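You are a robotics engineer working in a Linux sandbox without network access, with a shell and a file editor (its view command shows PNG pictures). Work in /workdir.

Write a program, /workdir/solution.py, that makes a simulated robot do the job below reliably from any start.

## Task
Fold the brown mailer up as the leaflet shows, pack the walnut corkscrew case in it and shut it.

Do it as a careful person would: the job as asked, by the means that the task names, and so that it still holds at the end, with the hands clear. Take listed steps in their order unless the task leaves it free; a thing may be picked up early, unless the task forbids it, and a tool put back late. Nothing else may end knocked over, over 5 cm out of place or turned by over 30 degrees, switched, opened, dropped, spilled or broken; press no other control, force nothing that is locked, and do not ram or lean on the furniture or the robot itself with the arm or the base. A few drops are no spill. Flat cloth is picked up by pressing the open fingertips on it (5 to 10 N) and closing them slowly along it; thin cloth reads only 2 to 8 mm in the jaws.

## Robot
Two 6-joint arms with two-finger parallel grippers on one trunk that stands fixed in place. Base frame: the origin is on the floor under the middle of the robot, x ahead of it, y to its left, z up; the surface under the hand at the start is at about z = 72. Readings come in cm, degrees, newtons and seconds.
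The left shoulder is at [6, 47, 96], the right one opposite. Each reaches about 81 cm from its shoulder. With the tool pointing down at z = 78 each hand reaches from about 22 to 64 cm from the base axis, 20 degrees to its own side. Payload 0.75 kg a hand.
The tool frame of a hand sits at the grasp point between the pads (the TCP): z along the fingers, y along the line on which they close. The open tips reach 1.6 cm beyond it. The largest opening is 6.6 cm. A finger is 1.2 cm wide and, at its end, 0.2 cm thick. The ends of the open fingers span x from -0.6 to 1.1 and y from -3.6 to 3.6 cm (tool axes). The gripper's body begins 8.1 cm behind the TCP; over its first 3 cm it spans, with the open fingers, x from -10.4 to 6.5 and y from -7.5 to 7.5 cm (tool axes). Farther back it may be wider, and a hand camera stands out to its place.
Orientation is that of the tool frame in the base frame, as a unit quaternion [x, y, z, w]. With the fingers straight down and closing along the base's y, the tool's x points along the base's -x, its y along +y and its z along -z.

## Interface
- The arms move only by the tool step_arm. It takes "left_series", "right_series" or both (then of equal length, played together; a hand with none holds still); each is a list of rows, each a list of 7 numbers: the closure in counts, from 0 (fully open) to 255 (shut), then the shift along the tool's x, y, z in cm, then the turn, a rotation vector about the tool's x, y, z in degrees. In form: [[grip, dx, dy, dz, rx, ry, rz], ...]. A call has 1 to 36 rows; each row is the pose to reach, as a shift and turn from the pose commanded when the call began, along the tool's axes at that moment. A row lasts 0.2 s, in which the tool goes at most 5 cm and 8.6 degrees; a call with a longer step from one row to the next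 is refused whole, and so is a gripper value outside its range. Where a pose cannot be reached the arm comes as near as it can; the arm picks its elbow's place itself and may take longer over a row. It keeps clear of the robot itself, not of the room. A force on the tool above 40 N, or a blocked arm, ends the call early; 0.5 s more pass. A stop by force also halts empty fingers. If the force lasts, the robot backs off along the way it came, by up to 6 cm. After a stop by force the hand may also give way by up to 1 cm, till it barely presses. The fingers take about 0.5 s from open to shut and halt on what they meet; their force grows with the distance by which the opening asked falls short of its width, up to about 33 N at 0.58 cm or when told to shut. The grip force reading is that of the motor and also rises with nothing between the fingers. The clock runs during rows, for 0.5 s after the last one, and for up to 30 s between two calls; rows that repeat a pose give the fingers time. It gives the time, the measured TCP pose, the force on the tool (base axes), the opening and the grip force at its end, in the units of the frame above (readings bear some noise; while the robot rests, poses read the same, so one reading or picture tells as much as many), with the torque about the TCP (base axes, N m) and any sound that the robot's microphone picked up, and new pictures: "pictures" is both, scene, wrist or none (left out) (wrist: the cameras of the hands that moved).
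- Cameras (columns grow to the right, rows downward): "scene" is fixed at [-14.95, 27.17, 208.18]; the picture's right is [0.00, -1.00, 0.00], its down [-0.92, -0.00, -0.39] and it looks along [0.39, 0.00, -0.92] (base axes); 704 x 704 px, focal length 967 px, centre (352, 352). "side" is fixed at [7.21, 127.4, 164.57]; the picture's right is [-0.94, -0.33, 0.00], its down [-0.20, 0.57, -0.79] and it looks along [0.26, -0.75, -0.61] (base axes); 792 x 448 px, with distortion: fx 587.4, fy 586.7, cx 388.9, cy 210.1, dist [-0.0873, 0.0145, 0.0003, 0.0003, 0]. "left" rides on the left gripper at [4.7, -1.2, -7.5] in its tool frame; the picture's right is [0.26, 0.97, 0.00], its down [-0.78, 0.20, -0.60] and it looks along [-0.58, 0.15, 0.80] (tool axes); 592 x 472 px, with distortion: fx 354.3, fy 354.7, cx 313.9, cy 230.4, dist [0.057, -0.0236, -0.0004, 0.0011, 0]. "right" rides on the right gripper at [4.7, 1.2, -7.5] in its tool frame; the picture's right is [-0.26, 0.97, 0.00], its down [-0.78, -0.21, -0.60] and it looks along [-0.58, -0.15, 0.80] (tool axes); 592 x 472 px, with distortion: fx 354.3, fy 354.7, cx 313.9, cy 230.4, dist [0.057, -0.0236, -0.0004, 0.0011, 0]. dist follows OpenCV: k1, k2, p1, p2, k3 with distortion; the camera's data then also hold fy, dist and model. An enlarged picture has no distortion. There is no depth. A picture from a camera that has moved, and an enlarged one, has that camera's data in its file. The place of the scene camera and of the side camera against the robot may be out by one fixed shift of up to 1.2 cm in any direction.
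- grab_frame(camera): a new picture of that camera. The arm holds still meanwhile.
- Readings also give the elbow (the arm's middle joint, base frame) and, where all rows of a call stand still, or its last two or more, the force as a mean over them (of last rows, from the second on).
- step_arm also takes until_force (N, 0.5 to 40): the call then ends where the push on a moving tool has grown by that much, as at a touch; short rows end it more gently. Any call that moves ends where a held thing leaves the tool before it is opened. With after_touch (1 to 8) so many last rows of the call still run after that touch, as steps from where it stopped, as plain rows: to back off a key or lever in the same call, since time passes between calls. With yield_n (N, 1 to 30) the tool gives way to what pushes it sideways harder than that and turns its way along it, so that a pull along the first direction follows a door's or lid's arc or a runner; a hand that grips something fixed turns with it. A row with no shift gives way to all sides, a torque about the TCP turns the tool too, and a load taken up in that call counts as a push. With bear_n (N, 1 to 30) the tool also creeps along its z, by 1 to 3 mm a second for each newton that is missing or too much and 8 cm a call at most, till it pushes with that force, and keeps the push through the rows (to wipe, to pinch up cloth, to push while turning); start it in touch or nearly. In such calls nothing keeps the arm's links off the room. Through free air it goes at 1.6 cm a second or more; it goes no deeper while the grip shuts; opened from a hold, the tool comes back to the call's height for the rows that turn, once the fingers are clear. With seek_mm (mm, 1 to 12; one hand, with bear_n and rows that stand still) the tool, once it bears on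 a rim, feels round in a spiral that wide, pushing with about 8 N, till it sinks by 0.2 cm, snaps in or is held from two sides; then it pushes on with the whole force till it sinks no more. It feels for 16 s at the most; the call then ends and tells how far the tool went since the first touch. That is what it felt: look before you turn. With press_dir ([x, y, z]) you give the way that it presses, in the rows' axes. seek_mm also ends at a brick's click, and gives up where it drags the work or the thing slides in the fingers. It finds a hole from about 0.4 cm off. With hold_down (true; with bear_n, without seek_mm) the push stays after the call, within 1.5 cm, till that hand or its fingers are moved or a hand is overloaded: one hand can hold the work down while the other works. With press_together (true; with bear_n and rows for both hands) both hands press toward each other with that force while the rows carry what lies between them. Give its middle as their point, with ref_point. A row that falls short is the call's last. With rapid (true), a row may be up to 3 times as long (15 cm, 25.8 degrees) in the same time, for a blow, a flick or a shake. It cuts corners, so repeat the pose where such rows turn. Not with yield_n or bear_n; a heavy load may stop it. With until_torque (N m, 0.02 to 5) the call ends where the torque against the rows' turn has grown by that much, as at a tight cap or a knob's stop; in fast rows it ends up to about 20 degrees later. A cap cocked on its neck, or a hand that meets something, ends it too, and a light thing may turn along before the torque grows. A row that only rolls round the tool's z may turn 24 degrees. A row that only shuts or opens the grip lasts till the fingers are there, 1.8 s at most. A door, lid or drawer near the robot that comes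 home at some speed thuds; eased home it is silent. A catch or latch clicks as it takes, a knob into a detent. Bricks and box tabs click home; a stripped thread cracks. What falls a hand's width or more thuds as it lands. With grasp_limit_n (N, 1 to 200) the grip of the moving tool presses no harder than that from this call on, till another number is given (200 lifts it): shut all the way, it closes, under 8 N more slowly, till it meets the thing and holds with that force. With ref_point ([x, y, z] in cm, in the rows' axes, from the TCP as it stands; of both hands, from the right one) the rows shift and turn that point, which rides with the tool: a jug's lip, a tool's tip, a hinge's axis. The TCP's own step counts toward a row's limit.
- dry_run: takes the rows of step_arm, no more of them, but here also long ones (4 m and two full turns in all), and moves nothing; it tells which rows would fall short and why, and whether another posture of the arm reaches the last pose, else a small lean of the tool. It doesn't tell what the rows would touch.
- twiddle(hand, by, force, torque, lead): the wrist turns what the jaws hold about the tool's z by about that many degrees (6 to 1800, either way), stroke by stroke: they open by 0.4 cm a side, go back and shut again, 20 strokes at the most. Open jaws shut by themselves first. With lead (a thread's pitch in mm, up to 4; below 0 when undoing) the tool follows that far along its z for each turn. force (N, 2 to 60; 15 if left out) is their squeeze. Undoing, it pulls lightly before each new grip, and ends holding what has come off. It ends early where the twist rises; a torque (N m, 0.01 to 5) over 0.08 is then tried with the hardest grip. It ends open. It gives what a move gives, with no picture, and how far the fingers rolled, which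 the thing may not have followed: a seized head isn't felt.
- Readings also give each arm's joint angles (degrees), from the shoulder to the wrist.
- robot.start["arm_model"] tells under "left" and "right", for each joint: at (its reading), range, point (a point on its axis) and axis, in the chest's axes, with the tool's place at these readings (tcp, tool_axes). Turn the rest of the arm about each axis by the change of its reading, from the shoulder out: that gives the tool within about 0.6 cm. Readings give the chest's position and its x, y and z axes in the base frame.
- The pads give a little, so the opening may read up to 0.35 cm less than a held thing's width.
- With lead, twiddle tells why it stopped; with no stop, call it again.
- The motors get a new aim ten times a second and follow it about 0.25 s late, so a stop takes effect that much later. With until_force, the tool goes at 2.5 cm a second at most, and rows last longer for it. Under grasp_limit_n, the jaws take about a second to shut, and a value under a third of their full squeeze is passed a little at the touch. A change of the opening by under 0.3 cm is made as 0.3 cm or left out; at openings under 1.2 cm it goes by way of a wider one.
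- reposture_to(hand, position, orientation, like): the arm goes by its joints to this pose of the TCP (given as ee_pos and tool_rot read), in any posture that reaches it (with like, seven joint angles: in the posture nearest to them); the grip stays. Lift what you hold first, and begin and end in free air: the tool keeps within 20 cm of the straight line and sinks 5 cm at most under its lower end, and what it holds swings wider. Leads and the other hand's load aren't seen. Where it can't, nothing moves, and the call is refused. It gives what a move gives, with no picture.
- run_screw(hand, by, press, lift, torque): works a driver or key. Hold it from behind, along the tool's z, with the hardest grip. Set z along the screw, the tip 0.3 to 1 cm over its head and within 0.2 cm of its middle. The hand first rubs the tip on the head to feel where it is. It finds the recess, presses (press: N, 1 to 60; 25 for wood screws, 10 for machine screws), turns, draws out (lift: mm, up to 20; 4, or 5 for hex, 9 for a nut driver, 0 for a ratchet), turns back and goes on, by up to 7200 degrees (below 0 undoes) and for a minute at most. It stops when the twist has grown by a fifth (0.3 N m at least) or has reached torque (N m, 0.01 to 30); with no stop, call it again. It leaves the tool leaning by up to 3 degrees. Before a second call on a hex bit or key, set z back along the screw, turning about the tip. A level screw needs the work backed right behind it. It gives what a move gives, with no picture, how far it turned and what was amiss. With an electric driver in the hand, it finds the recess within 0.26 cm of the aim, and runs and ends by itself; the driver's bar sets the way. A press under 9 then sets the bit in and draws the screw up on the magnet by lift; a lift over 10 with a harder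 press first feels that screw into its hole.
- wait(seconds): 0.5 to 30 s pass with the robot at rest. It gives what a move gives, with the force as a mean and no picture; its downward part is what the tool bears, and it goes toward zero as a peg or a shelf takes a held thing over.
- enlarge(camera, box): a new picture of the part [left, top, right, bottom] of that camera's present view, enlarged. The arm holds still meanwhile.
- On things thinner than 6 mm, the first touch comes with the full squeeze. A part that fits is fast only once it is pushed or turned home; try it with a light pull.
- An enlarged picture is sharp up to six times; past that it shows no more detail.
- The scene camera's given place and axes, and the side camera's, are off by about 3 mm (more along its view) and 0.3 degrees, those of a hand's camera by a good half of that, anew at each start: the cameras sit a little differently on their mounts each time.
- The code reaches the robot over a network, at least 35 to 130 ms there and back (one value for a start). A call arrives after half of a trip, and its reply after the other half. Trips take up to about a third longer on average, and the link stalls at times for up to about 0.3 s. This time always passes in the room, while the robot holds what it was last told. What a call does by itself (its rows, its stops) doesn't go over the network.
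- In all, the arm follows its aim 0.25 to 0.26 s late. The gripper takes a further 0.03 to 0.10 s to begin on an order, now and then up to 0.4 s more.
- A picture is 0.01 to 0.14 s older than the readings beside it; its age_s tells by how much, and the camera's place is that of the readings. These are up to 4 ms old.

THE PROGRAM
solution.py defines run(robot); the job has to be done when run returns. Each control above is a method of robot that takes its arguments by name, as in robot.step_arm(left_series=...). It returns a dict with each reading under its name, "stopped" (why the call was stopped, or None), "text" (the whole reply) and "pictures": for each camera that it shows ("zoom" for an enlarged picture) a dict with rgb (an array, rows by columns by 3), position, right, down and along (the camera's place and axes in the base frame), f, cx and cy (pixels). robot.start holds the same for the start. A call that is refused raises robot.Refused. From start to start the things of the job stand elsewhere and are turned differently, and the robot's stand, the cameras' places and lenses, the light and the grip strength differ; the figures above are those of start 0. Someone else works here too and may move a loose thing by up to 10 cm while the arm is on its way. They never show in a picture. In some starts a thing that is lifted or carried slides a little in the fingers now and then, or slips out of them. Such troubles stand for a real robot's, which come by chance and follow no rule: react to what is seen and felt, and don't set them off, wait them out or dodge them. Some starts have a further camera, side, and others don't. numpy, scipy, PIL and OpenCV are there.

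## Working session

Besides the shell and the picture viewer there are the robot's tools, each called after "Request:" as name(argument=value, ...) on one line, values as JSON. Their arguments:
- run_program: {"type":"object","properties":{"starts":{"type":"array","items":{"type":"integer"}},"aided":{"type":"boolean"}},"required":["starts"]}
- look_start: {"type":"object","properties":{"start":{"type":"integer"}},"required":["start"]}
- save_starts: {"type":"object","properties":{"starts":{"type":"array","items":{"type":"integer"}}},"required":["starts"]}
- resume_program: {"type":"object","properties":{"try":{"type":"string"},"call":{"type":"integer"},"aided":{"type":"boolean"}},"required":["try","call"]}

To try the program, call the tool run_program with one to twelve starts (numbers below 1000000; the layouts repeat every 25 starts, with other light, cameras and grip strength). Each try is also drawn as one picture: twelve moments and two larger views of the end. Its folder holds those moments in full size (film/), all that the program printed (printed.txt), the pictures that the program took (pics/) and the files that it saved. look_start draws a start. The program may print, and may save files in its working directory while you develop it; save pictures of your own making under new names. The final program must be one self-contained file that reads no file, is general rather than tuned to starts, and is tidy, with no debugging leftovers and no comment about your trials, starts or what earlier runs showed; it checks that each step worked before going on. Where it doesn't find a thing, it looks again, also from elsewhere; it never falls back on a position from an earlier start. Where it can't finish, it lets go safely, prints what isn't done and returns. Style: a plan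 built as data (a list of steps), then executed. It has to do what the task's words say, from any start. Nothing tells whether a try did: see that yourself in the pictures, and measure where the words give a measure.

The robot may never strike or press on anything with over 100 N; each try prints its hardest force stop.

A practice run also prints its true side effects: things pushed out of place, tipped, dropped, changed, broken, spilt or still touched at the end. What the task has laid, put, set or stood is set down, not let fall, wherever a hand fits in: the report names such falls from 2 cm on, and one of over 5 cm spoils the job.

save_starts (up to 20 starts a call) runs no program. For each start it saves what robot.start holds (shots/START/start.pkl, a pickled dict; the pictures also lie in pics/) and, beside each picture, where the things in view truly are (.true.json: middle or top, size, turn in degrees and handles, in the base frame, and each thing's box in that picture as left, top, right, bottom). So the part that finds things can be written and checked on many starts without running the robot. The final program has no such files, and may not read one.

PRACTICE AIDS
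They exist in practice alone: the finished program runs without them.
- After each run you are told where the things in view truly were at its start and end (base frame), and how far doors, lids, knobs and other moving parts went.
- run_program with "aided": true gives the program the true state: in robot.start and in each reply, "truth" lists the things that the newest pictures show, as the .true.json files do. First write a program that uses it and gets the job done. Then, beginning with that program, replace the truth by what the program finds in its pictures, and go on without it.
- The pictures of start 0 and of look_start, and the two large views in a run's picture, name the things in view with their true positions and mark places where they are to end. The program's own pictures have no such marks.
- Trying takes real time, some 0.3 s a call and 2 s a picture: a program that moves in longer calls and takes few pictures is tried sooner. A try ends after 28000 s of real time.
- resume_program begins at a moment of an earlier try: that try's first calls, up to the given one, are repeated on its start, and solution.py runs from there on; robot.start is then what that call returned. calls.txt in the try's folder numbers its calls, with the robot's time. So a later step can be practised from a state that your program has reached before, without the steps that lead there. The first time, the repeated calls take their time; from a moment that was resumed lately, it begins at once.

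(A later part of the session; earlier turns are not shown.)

```bash
cd /workdir && ls && wc -l src/*.py && cat b.sh g.sh f.sh && ls dev && ls runs | tail -20
```

```text
__pycache__
b.sh
dev
f.sh
g.sh
l.sh
pics
runs
shots
solution.py
src
src_bak_1030
start0
state
v
   97 src/a_geom.py
  244 src/b_arm.py
   53 src/c_model.py
   86 src/c_room.py
  160 src/d_see.py
  270 src/d_track.py
  149 src/e_eyes.py
  792 src/f_job.py
   81 src/g_plan.py
 1932 total
#!/bin/bash
cd /workdir; cat src/[a-y]_*.py dev/devlib.py dev/$1.py > solution.py; python3 -m py_compile solution.py
#!/bin/bash
# g.sh run [regex]: one line a step
cd /workdir; cut -c1-150 runs/$1/log.txt | sed 's/^ *//; s/ wall=[0-9]*//; s/ *$//; s/  */ /g' | tr '\n' '|' | sed 's/|# /\n# /g' | grep -E "${2:-.}" | cut -c1-${W:-700}; echo
#!/bin/bash
cd /workdir; ./b.sh none; a=("$@"); n=$(( (${#a[@]}+1)/2 )); python3 dev/fake2.py ${a[@]:0:$n} > /tmp/f1.txt 2>&1 & python3 dev/fake2.py ${a[@]:$n} > /tmp/f2.txt 2>&1; wait
cat /tmp/f1.txt /tmp/f2.txt | grep -v "^ *\^\|^ *~\|left \[\]\|Traceback" | cut -c1-150 | tr '\n' '|' | sed 's/|start/\nstart/g; s/  */ /g'; echo
all.py
alw.py
amp.py
devlib.py
devlib_aided.py
e1.py
e10.py
e11.py
e12.py
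e12b.py
e13.py
e14.py
e15.py
e16.py
e17.py
e18.py
e19.py
e2.py
e20.py
e21.py
e22.py
e23.py
e24.py
e25.py
e26.py
e27.py
e28.py
e29.py
e3.py
e30.py
e31.py
e32.py
e33.py
e34.py
e35.py
e36.py
e37.py
e38.py
e4.py
e40.py
e41.py
e42.py
e43.py
e5.py
e6.py
e7.py
e8.py
e9.py
ed.py
edges.json
f_job_046.py
f_job_051.py
f_job_059.py
f_job_060.py
f_job_068.py
f_job_friction.py
f_job_loosen.py
f_job_old.py
f_job_ratchet.py
fake.py
fake2.py
feas.py
fit0.py
fit1.py
fit2.py
fric.py
ik.py
leaf.npy
lib0.py
mont.py
none.py
off1.py
off2.py
off3.py
opt.py
smoke.py
stiff.py
t1.py
t2.py
t3.py
u.py
vall.py
vcase.py
vcase0.py
vdata.py
vdetail.py
vdrv.py
vprof.py
vseq.py
vshow.py
vstat.py
vtone.py
vtrue.py
076_start13
077_start26
077_start28
077_start30
077_start34
077_start38
077_start42
077_start48
077_start49
078_start48
079_start48
080_start30
083_start30
083_start34
083_start48
083_start49
083_start52
083_start61
083_start67
083_start72
```

```bash
cd /workdir && cat src/a_geom.py src/b_arm.py
```

```text
import re
from collections import Counter, namedtuple
from contextlib import suppress
from functools import partial
from math import acos, atan2, cos, degrees, hypot, radians, sin

import cv2
import numpy as np
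from scipy.ndimage import map_coordinates
from scipy.optimize import least_squares
from scipy.spatial import cKDTree
from scipy.spatial.transform import Rotation

TABLE = 72.0
OPEN = 6.6      # largest opening of the jaws
TIP = np.array([0.25, 0, 1.6])      # the middle of the fingers' ends, in the tool's frame
CASE = (12.5, 4.8, 2.8)
HANDS = ("left", "right")
SIDE = {"left": -1, "right": 1}


class Failed(Exception):
    """A step did not work and cannot be made good."""


# ---------------------------------------------------------------- geometry

def unit(v):
    v = np.asarray(v, float)
    return v / np.linalg.norm(v)


def wrap(a, period=360.0):
    return (a + period / 2) % period - period / 2


def rot(vec):
    """Rotation matrix of a rotation vector in degrees."""
    return cv2.Rodrigues(np.radians(np.asarray(vec, float)))[0]


def rotvec(R):
    return np.degrees(Rotation.from_matrix(R).as_rotvec())


def rot_y(a):
    c, s = cos(radians(a)), sin(radians(a))
    return np.array([[c, 0, s], [0, 1, 0], [-s, 0, c]])


def rot_z(a):
    c, s = cos(radians(a)), sin(radians(a))
    return np.array([[c, -s, 0], [s, c, 0], [0, 0, 1]])


def pose(p=(0, 0, 0), R=np.eye(3)):
    T = np.eye(4)
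    T[:3, :3], T[:3, 3] = R, p
    return T


def inv(T):
    return pose(-T[:3, :3].T @ T[:3, 3], T[:3, :3].T)


def apply(T, points):
    return np.asarray(points, float) @ T[:3, :3].T + T[:3, 3]


def nudge(x):
    """Pose of a shift and a rotation vector."""
    return pose(x[:3], rot(x[3:6]))


def flat(x, y, yaw):
    """Pose of a thing that lies on the table."""
    return pose((x, y, TABLE), rot_z(yaw))


def yaw_of(T):
    return degrees(atan2(T[1, 0], T[0, 0]))


def aim(heading, lean, roll=0.0):
    """Tool axes: fingers down, leaning towards a heading; at roll 0 the jaws close across the heading."""
    return rot_z(heading) @ rot_y(180 - lean) @ rot_z(roll)


def blend(A, B, s):
    return pose(A[:3, 3] + s * (B[:3, 3] - A[:3, 3]), A[:3, :3] @ rot(s * rotvec(A[:3, :3].T @ B[:3, :3])))


def apart(A, B):
    """Distance and angle between two poses."""
    return np.linalg.norm(A[:3, 3] - B[:3, 3]), np.linalg.norm(rotvec(A[:3, :3].T @ B[:3, :3]))


# ---------------------------------------------------------------- the arms

STIFFNESS = 100 * np.array([70, 300, 260, 20, 40, 15])      # of the joints, in N cm for each radian


class Arm:
    """Kinematics of one arm, with the errors of its readings."""

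    load = np.zeros((0, 3))     # points of what the hand carries, in the tool's frame

    def __init__(self, hand, start):
        model = start["arm_model"][hand]
        point = np.array(model["point"]) + start["chest position"]
        self.hand, self.side = hand, SIDE[hand]
        self.shoulder = point[1]
        upper = point[3] - point[1]
        self.upper = np.linalg.norm(upper)
        self.crook = degrees(acos(upper[2] / self.upper)) * np.sign(upper[0]) - model["at"][1]
        self.fore = np.linalg.norm(point[5] - point[3])
        self.tool = np.linalg.norm(np.array(model["tcp"]) + start["chest position"] - point[5])
        self.range = np.delete(model["range"], 2, 0) + [2.0, -2.0]
        self.offset = np.zeros(6)       # true joint angles less the readings
        self.shift = np.zeros(3)        # true place of the shoulder less the nominal one
        self.mount = np.zeros(6)        # error of the hand camera's mount
        self.take(start)
        self.commanded = self.read.copy()
        self.goal = self.q.copy()       # readings that the last move aimed at
        self.drag = np.zeros(6)         # the way that each joint last moved
        self.lag = np.array([0.11, 0.65, 0.43, 0.16, 0.23, 0.16])   # degrees by which friction holds each joint back
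        self.sag = np.array([0, 0.03, -0.04, 0, 0.08, 0])           # degrees by which each rests off its command
        self.opening = OPEN             # the opening last asked for
        self.braced = False             # while the hand holds the work down, its joints are not led anew

    def take(self, reply):
        self.read = pose(reply[self.hand + "_ee_pos"], Rotation.from_quat(reply[self.hand + "_tool_rot"]).as_matrix())
        self.q = np.delete(reply[self.hand + "_joint angles"], 2).astype(float)
        self.gap = reply[self.hand + "_finger_gap"]
        self.force = np.array(reply[self.hand + "_wrist_force"])

    def links(self, q):
        """Elbow, wrist and tool pose at nominal joint angles."""
        waist = rot_z(self.side * q[0])
        fore = waist @ rot_y(q[1] + q[2])
        R = fore @ rot_z(self.side * q[3]) @ rot_y(q[4]) @ rot_z(self.side * q[5])
        elbow = self.shoulder + self.upper * (waist @ rot_y(q[1] + self.crook))[:, 2]
        wrist = elbow + self.fore * fore[:, 2]
        return elbow, wrist, pose(wrist + self.tool * R[:, 2], R)

    def forward(self, q):
        return self.links(q)[2]

    def true_at(self, q, read=None):
        """Where the tool truly is at these readings."""
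        T = pose(self.shift) @ self.forward(q + self.offset)
        return T if read is None else T @ inv(self.forward(q)) @ read

    def true(self):
        return self.true_at(self.q, self.read)

    def loaded(self, T, force):
        """The pose to ask for so that the fingertips, held at T, push with a force."""
        q = self.reach(T)
        tip = apply(T, TIP)
        levers = np.array([apply(self.true_at(q + 0.01 * e), TIP) - tip for e in np.eye(6)]) / radians(0.01)
        return self.true_at(q + np.degrees(levers @ force / STIFFNESS))

    def lead(self, q):
        """Joint angles to ask for so that the arm comes to rest at q; the shoulder's share grows with the reach."""
        _, wrist, T = self.links(q)
        extra = (np.linalg.norm(((wrist + T[:3, 3]) / 2 - self.shoulder)[:2]) - 35) * np.eye(6)[1]
        return q + (self.lag + 0.0105 * extra) * self.drag - self.sag - 0.028 * extra

    def learn(self):
        """Put the miss at the end of a move through free air down to friction and sag."""
        q = self.solve(self.true())
        if q is not None and abs(self.q[4]) > 12:
            miss = np.clip(q - self.goal, -0.8, 0.8)
            self.sag = self.sag + 0.5 * miss
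            self.lag = np.clip(self.lag - 0.08 * miss * self.drag, 0.05, 1.3)

    def joints(self, T):
        """Readings at which the tool is truly at T or stretched towards it, whatever the joints' ranges."""
        w = T[:3, 3] - self.tool * T[:3, 2] - self.shoulder - self.shift
        d = np.clip(np.linalg.norm(w), 12, self.upper + self.fore - 0.1)
        heading, drop = degrees(atan2(w[1], w[0])), degrees(atan2(hypot(w[0], w[1]), w[2]))
        lift = drop - degrees(acos((self.upper ** 2 + d * d - self.fore ** 2) / (2 * self.upper * d))) - self.crook
        fore = drop + degrees(acos((self.fore ** 2 + d * d - self.upper ** 2) / (2 * self.fore * d)))
        M = (rot_z(heading) @ rot_y(fore)).T @ T[:3, :3]
        return np.array([self.side * heading, lift, fore - lift, self.side * degrees(atan2(M[1, 2], M[0, 2])),
                         degrees(acos(np.clip(M[2, 2], -1, 1))), self.side * degrees(atan2(M[2, 1], -M[2, 0]))]) - self.offset

    def bounds(self):
        """The joints' ranges, short of a straight elbow."""
        low, high = self.range.T.copy()
        low[2] = self.crook + 19 - self.offset[2]
        return low, high

    def solve(self, T):
        """Readings at which the tool is truly at T, or None where it is out of reach."""
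        q, (low, high) = self.joints(T), self.bounds()
        return q if np.all(q > low) and np.all(q < high) else None

    def reach(self, T):
        """Readings for a pose; at the end of the arm's range the hand leans a little about its fingertips."""
        def miss(q):
            E = inv(T) @ self.true_at(q)
            return np.r_[100 * (apply(E, TIP) - TIP), rotvec(E[:3, :3])]

        q = self.solve(T)
        if q is None:
            fit = least_squares(miss, np.clip(self.joints(T), *self.bounds()), bounds=self.bounds(), max_nfev=30)
            q = fit.x
            if np.linalg.norm(fit.fun) > 12:
                raise Failed(f"the {self.hand} hand cannot reach {np.round(T[:3, 3], 1)}")
        return q


class Rig:
    """Both arms."""

    clicks = 0      # how many have been heard

    def __init__(self, robot):
        self.robot = robot
        self.arms = {h: Arm(h, robot.start) for h in HANDS}
        self.reply = robot.start

    def take(self, reply):
        self.reply = reply
        self.clicks += "click" in reply["text"]
        for arm in self.arms.values():
            arm.take(reply)
        return reply

    def swing_path(self, hand, corners):
        """Joint readings, one set a row, along straight lines in joint space."""
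        arm = self.arms[hand]
        path = [arm.goal]
        for q in corners:
            start = path[-1]
            fine = [arm.forward(start + s * (q - start)) for s in np.linspace(0, 1, 13)]
            far, turn = 12 * np.max([apart(A, B) for A, B in zip(fine, fine[1:])], 0)
            n = max(2, int(np.ceil(max(far / 4.2, turn / 7.2, np.abs(q - start).max() / 10))))
            path += [start + (q - start) * i / n for i in range(1, n + 1)]
        return path[1:]

    @staticmethod
    def bridge(start, row):
        """As many rows as it takes to get from poses to a row."""
        n = 1 + int(max(np.max(np.divide(apart(start[h], T), (4.9, 8.4))) for h, (T, _) in row.items()))
        return [{h: (blend(start[h], T, (k + 1) / n), gap) for h, (T, gap) in row.items()} for k in range(n)]

    def rows(self, paths, gaps):
        """For each row and hand the pose to command and the opening; each joint is led by its friction."""
        n = max(len(p) for p in paths.values())
        rows = [{h: (self.arms[h].commanded, self.arms[h].opening) for h in paths}]
        for i in range(n):
            last, row = rows[-1], {}
            for hand, path in paths.items():
                arm, q = self.arms[hand], path[min(i, len(path) - 1)]
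                if not arm.braced:
                    arm.drag = np.clip(arm.drag + (q - arm.goal) / 0.15, -1, 1)
                if gaps.get(hand) is not None:
                    arm.opening = float(np.clip(np.broadcast_to(gaps[hand], n)[i], 0, OPEN))
                arm.goal = q
                row[hand] = arm.forward(arm.lead(q)), arm.opening
            rows += self.bridge({h: T for h, (T, _) in last.items()}, row)
        return rows[1:]

    def play(self, paths, gaps=None, free=False, **options):
        """Play joint paths together; gaps gives the jaws' opening row by row."""
        rows = self.rows(paths, gaps if isinstance(gaps, dict) else dict.fromkeys(paths, gaps))
        while rows:
            series = {}
            for hand in paths:
                arm, part = self.arms[hand], [row[hand] for row in rows[:36]]
                steps = [(inv(arm.commanded) @ T, gap) for T, gap in part]
                series[hand + "_series"] = [[round(255 * (1 - gap / OPEN)), *map(float, T[:3, 3]), *map(float, rotvec(T[:3, :3]))]
                                            for T, gap in steps]
                arm.commanded = part[-1][0]
            self.take(self.robot.step_arm(**series, **options))
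            why = self.cut_short()
            if "left the tool" in why and not any(len(self.arms[h].load) for h in paths):
                done = int(re.search(r"row (\d+)", why).group(1))
                for hand in paths:
                    self.arms[hand].commanded = self.arms[hand].read
                rows = self.bridge({h: self.arms[h].read for h in paths}, rows[done - 1]) + rows[done:]
                continue
            if why:
                for hand in paths:
                    arm = self.arms[hand]
                    arm.goal, arm.commanded, arm.drag = arm.q.copy(), arm.read.copy(), np.zeros(6)
                raise Failed(why)
            rows = rows[36:]
        for hand in paths if free else ():
            self.arms[hand].learn()
        return True

    def move(self, ways, speed=12.0, gaps=None, spin=32.0, **options):
        """Move the hands together along straight lines through true poses; gaps: one opening, or one for each pose."""
        ways = {h: [self.arms[h].true_at(self.arms[h].goal)] + (w if isinstance(w, list) else [w]) for h, w in ways.items()}
        gaps = gaps if isinstance(gaps, dict) else dict.fromkeys(ways, gaps)
        stages = {h: np.r_[self.arms[h].opening, g] for h, g in gaps.items() if np.ndim(g)}
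        paths, openings = {h: [self.arms[h].goal] for h in ways}, {h: [] for h in stages}
        for k in range(1, len(ways[min(ways)])):
            far, turn = np.max([apart(w[k - 1], w[k]) for w in ways.values()], 0)
            shut = max([abs(s[k] - s[k - 1]) for s in stages.values()], default=0)
            n = max(1, int(np.ceil(max(far / speed, turn / spin, shut / speed) / 0.2 - 0.05)))
            for hand, way in ways.items():
                for i in range(1, n + 1):
                    paths[hand].append(self.arms[hand].reach(blend(way[k - 1], way[k], i / n)))
            for hand, s in stages.items():
                openings[hand] += list(np.linspace(s[k - 1], s[k], n + 1)[1:])
        return self.play({h: p[1:] for h, p in paths.items()}, {**gaps, **openings}, **options)

    def swing(self, goals, gap=None):
        """Move the hands through free air to true poses."""
        return self.play({h: self.swing_path(h, [self.arms[h].reach(T)]) for h, T in goals.items()}, gap, free=True)

    def rest(self, hands, rows=1, gap=None, **options):
        return self.play({h: [self.arms[h].goal] * rows for h in hands}, gap, **options)

    def withdraw(self, hand, back):
        """From wherever a hand has been stopped, open it a little and draw it up, and back by a share of that."""
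        arm = self.arms[hand]
        grip, up = round(255 * (1 - min(arm.gap + 1.5, OPEN) / OPEN)), arm.commanded[2, :3]
        relief = inv(arm.commanded) @ arm.read
        rows = [[grip, *map(float, relief[:3, 3] + s * (up - [0, 0, back])), 0, 0, 0] for s in (0, 0, 0, 0.3, 0.7, 1.5, 2.5, 3.5, 4.5)]
        self.take(self.robot.step_arm(**{hand + "_series": rows}, grasp_limit_n=200))
        arm.commanded = arm.read.copy() if self.cut_short() else arm.commanded @ pose(rows[-1][1:4])
        arm.goal, arm.drag, arm.opening = arm.q.copy(), np.zeros(6), OPEN * (1 - grip / 255)
        return not self.cut_short()

    def cut_short(self):
        return self.reply["stopped"] or ("a pose was out of reach" if "out of reach" in self.reply["text"] else "")

    def settle(self, hand):
        """Make the robot's commanded pose that of the last move again."""
        arm = self.arms[hand]
        turn = Rotation.from_matrix(arm.commanded[:3, :3]).as_quat()
        self.take(self.robot.reposture_to(hand=hand, position=arm.commanded[:3, 3].tolist(), orientation=turn.tolist(),
                                          like=np.insert(arm.goal, 2, 0).tolist()))
```

```bash
cd /workdir && cat src/c_model.py src/c_room.py src/g_plan.py
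```

```text
# ---------------------------------------------------------------- the mailer
# Its frame: X to the right, Y towards the lid, z up from the table, the origin under the middle of the base.

CARD = 0.3      # thickness of the board
WALL = 4.8      # height of the walls over their creases
MIRROR_X, MIRROR_Y = np.diag([-1.0, 1, 1, 1]), np.diag([1.0, -1, 1, 1])


def both_halves(half):
    return half + [(-x, y) for x, y in half[::-1]]


def list_panels():
    """Each panel: its parent, a point and the direction of its crease, and its outline when flat."""
    ear = [(8.48, 5.48), (12.9, 5.48), (13.28, 5.87), (13.28, 8.2), (10.75, 9.65), (8.48, 9.78)]
    panels = {
        "base": (None, (0, 0), (1, 0), both_halves([(8.84, -5.15), (8.84, 5.15)])),
        "front": ("base", (0, -5.15), (-1, 0),
                  both_halves([(0.3, -8.9), (0.9, -9.35), (1.07, -9.95), (8.6, -9.95), (8.6, -5.15)])),
        "back": ("base", (0, 5.15), (1, 0), both_halves([(8.6, 5.15), (8.6, 9.95)])),
        "lid": ("back", (0, 9.95), (1, 0), both_halves([(7.8, 9.95), (7.8, 19.9)])),
        "tuck": ("lid", (0, 19.9), (1, 0),
                 both_halves([(7.27, 19.9), (7.27, 22.1), (7.1, 22.95), (6.68, 23.56), (6.05, 24), (5.2, 24.15)]))}
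    for hand, s in SIDE.items():
        for name, parent, x, outline in (
                ("front ear", "front", 8.48, [(x, -y) for x, y in ear[::-1]]),
                ("back ear", "back", 8.48, ear),
                ("outer", "base", 8.84, [(8.84, -5.33), (13.64, -5.33), (13.64, 5.33), (8.84, 5.33)]),
                ("top", hand + " outer", 13.64, [(13.64, -4.92), (14.31, -4.9), (14.31, 4.9), (13.64, 4.92)]),
                ("inner", hand + " top", 14.31, [(14.31, -4.9), (18.97, -4.62), (18.97, 4.62), (14.31, 4.9)]),
                ("wing", "lid", 7.7, [(7.7, 10.2), (8.4, 10.35), (9.2, 10.8), (10, 11.7), (10.8, 13), (11.63, 14.45),
                                      (11.63, 17.9), (7.7, 19.33)])):
            panels[f"{hand} {name}"] = (parent, (s * x, 0), (0, -s), [(s * x, y) for x, y in outline[::s]])
    return panels


PANELS = list_panels()


def panel_poses(angles):
    """For each panel, the motion that takes it from the flat blank to its place at these fold angles."""
    poses = {None: np.eye(4)}
    for name, (parent, point, axis, _) in PANELS.items():
        R, p = rot(np.r_[axis, 0] * angles.get(name, 0.0)), np.r_[point, CARD / 2]
        poses[name] = poses[parent] @ pose(p - R @ p, R)
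    return poses


def on_panel(name, angles, x, y, z=0.0):
    """Where a point of the flat blank lies at these fold angles."""
    return apply(panel_poses(angles)[name], (x, y, z))


# ---------------------------------------------------------------- ways through free air

def block(low, high, step=1.3):
    """Points on the faces of a box."""
    grid = np.stack(np.meshgrid(*[np.linspace(a, b, max(2, int((b - a) / step) + 2)) for a, b in zip(low, high)]), -1)
    grid = grid.reshape(-1, 3)
    return grid[((grid == low) | (grid == high)).any(1)]


def sheet(outline, step=0.7):
    """Points all over a panel."""
    corners = np.float32(outline)
    grid = np.stack(np.meshgrid(*[np.arange(a, b, step) for a, b in zip(corners.min(0), corners.max(0))]), -1).reshape(-1, 2)
    inner = [p for p in grid if cv2.pointPolygonTest(corners, tuple(map(float, p)), False) > 0]
    rim = [a + (b - a) * s for a, b in zip(corners, np.roll(corners, -1, 0))
           for s in np.arange(0, 1, step / np.linalg.norm(b - a))]
    return np.c_[np.array(inner + rim), np.full(len(inner + rim), CARD / 2)]


SHEETS = {name: sheet(panel[3]) for name, panel in PANELS.items()}
GRIPPER = np.vstack([block((-3, -7.5, -11), (3.5, 7.5, -8.1)), block((-4, -4, -24), (4, 4, -11), 2.5),
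                     block((-11.5, -2.8, -14), (-3, 2.8, -8.5), 1.8), block((3, -3, -10), (6.5, 3, -6.5), 1.8)])
FINGER = np.array([(0.25 + x * min(0.55 + 0.26 * d, 2.5), y * min(0.2 + 0.36 * d, 2.8), 1.6 - d)
                   for d in np.arange(0, 9.7, 0.8) for x in (-1, 0, 1) for y in (0, 1)])


CASE_POINTS = block((-6.25, -2.4, 0), (6.25, 2.4, 2.8), 1.0)


def hand_points(gap):
    finger = FINGER + (0, gap / 2, 0)
    return np.vstack([GRIPPER, finger, finger * (1, -1, 1)])


def card_points(angles):
    poses = panel_poses(angles)
    return np.vstack([apply(poses[name], points) for name, points in SHEETS.items()])


def find_route(arm, goal, gap, obstacles, room=2.0):
    """Joint readings of the corners of a short way to a goal that keeps the hand clear of obstacles, table and trunk."""
    shape, tree = np.vstack([hand_points(gap), arm.load]), cKDTree(obstacles)

    def clearance(q):
        P = apply(arm.true_at(q), shape)
        trunk = np.hypot(np.maximum(P[:, 0] - 16.5, 0), np.maximum(P[:, 2] - 89.5, 0))
        return min(tree.query(P, distance_upper_bound=room)[0].min(), P[:, 2].min() - TABLE, trunk.min(), room)

    def length(a, b):
        far, turn = apart(places[a], places[b])
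        return far + 0.3 * max(turn, 0.7 * np.abs(nodes[a] - nodes[b]).max())

    def margin(a, b):
        if (a, b) not in margins:
            steps = np.linspace(0, 1, int(length(a, b) / 1.3) + 3)[1:-1 if b == 1 else None]
            margins[a, b] = 0.0
            for s in steps:
                wanted = min(room, (ends[0] + 0.15 * s * length(a, b)) if a == 0 else room,
                             (ends[1] + 0.15 * (1 - s) * length(a, b)) if b == 1 else room)
                margins[a, b] = min(margins[a, b], clearance(nodes[a] + s * (nodes[b] - nodes[a])) - wanted)
        return margins[a, b]

    nodes, margins = [arm.goal, goal], {}
    ends, places = [clearance(q) - 0.1 for q in nodes], [arm.true_at(q) for q in nodes]
    if margin(0, 1) == 0:
        return [goal]
    groups = [[], [], []]
    for group, T in zip(groups, (places[0], arm.true_at((arm.goal + goal) / 2), places[1])):
        for shift in [(x, -arm.side * y, z) for x in (0, -5, 5) for y in (0, 6, 14) for z in (0, 5, 11, 18)]:
            q = arm.solve(pose(shift) @ T)
            if q is not None and q[4] > 10 and clearance(q) == room:
                group.append(len(nodes))
                nodes.append(q)
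                places.append(pose(shift) @ T)
    routes = [(0, k, 1) for k in range(2, len(nodes))] + [(0, a, b, 1) for a in groups[0] for b in groups[2]] + [(0, 1)]
    routes.sort(key=lambda r: sum(length(a, b) + 2 for a, b in zip(r, r[1:])))
    best, least = (0, 1), margin(0, 1)
    for route in routes:
        legs = sorted(zip(route, route[1:]), key=lambda leg: (leg not in margins, min(leg)))
        if all(margin(*leg) > least for leg in legs):
            best, least = route, min(margin(*leg) for leg in legs)
        if least == 0 or len(margins) > 250:
            break
    return [nodes[k] for k in best[1:]]


# ---------------------------------------------------------------- the plan

Step = namedtuple("Step", "name act done creases tries needed", defaults=((), 4, True))


def make_plan(job):
    """The steps in their order; each tells by what was last seen whether it is done."""
    def fold(name, act, crease, least, *creases, tries=4):
        return Step(name, act, lambda: job.angles[crease] >= least, (crease, *creases), tries)

    def stage(name, place, steps, clear=True):
        """Steps for which the mailer has to stand at a place, led by those that see to it."""
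        def unless_over(check):
            return lambda: all(step.done() for step in steps if step.needed) or check()

        return [Step(f"move the case out of the way of {name}", partial(job.move_case, place),
                     unless_over(lambda: not clear or job.packed or job.case_clear(place)), tries=5),
                Step(f"set the mailer square for {name}", partial(job.bring, place),
                     unless_over(partial(job.stands_at, place)), tries=8)] + steps

    def calibrated(hand, place=None):
        return lambda: hand in job.surveyed and (place is None or apart(job.surveyed[hand], place)[0] < 9)

    lying = flat(37.8, max(4.5, job.edge + 19), -90)
    plan = [Step(f"calibrate the {hand} arm", partial(job.survey, hand), calibrated(hand)) for hand in HANDS]
    plan.append(Step("find the case", job.seek_case, job.case_known))
    plan += stage("the front wall", lying, [
        *[Step(f"calibrate the {hand} arm at the place of work", partial(job.survey, hand), calibrated(hand, lying))
          for hand in HANDS],
        *[Step(f"feel the table with the {hand} hand", partial(job.feel, hand), lambda hand=hand: hand in job.felt)
          for hand in HANDS],
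        fold("raise the front wall", partial(job.raise_front, "left"), "front", 76, "left front ear", "right front ear", tries=6)])
    plan += stage("the back wall", flat(35, max(4.5, job.edge + 18.5), -85), [
        fold("lift the lid", partial(job.lift_lid, "left"), "back", 24, "lid"),
        fold("raise the back wall", partial(job.raise_back, "left"), "back", 72, "lid")])
    walls = [fold(f"fold in the {hand} {wall} ear", partial(job.fold_ear, hand, wall), f"{hand} {wall} ear", 74)
             for hand in HANDS for wall in ("back", "front")]
    walls.append(Step("set the back wall upright", partial(job.nudge_back, "right"), lambda: job.nudged, ("back", "lid"), needed=False))
    for hand in HANDS[::-1]:
        walls += [fold(f"raise the {hand} outer wall", partial(job.lift_side, hand), hand + " outer", 32, hand + " top"),
                  Step(f"roll in the {hand} inner wall", partial(job.roll_side, hand), partial(job.locked, hand),
                       (hand + " outer", hand + " top", hand + " inner"))]
    plan += stage("the ears and side walls", flat(38, 2.5, -89), walls)
    plan += stage("packing", flat(38, 2.5, -89), [Step("pack the case", job.pack, lambda: job.packed, tries=6)], clear=False)
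    plan += stage("the lid", flat(40, 1.5, -91), [
        *[fold(f"fold the {hand} wing", partial(job.fold_wing, hand), hand + " wing", 86) for hand in HANDS[::-1]],
        Step("fold the tuck flap", job.fold_tuck, lambda: job.angles["tuck"] >= 36 or job.angles["lid"] >= 66, ("tuck",)),
        fold("close the lid", job.close_lid, "lid", 66, "tuck")])
    return plan + [fold("press the lid home", job.press_lid, "lid", 87, "tuck")]


def execute(job, plan):
    """Always do the first step that is not done, and look at what came of it; gives the step that would not work."""
    tried = Counter()
    while True:
        step = next((step for step in plan if (step.needed or tried[step.name] < step.tries) and not step.done()), None)
        if step is None or tried[step.name] >= step.tries:
            return step
        tried[step.name] += 1
        print(step.name)
        try:
            step.act()
            job.park()
        except (Failed, job.rig.robot.Refused) as why:
            print(f"    stopped: {why}")
            job.recover()
        job.look(*step.creases)


def run(robot):
    job = Job(robot)
    try:
        job.rig.swing({hand: parked(hand) for hand in HANDS})
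        job.look()
        stuck = execute(job, make_plan(job))
        if stuck:
            raise Failed(f"could not {stuck.name}")
        print("Done: the case is in the mailer and the mailer is shut.")
    except (Failed, robot.Refused, ArithmeticError, ValueError) as why:
        job.recover()
        print(f"Gave up: {why}. Not done: {'' if job.packed else 'folding the mailer up, packing the case and '}shutting the mailer.")
```

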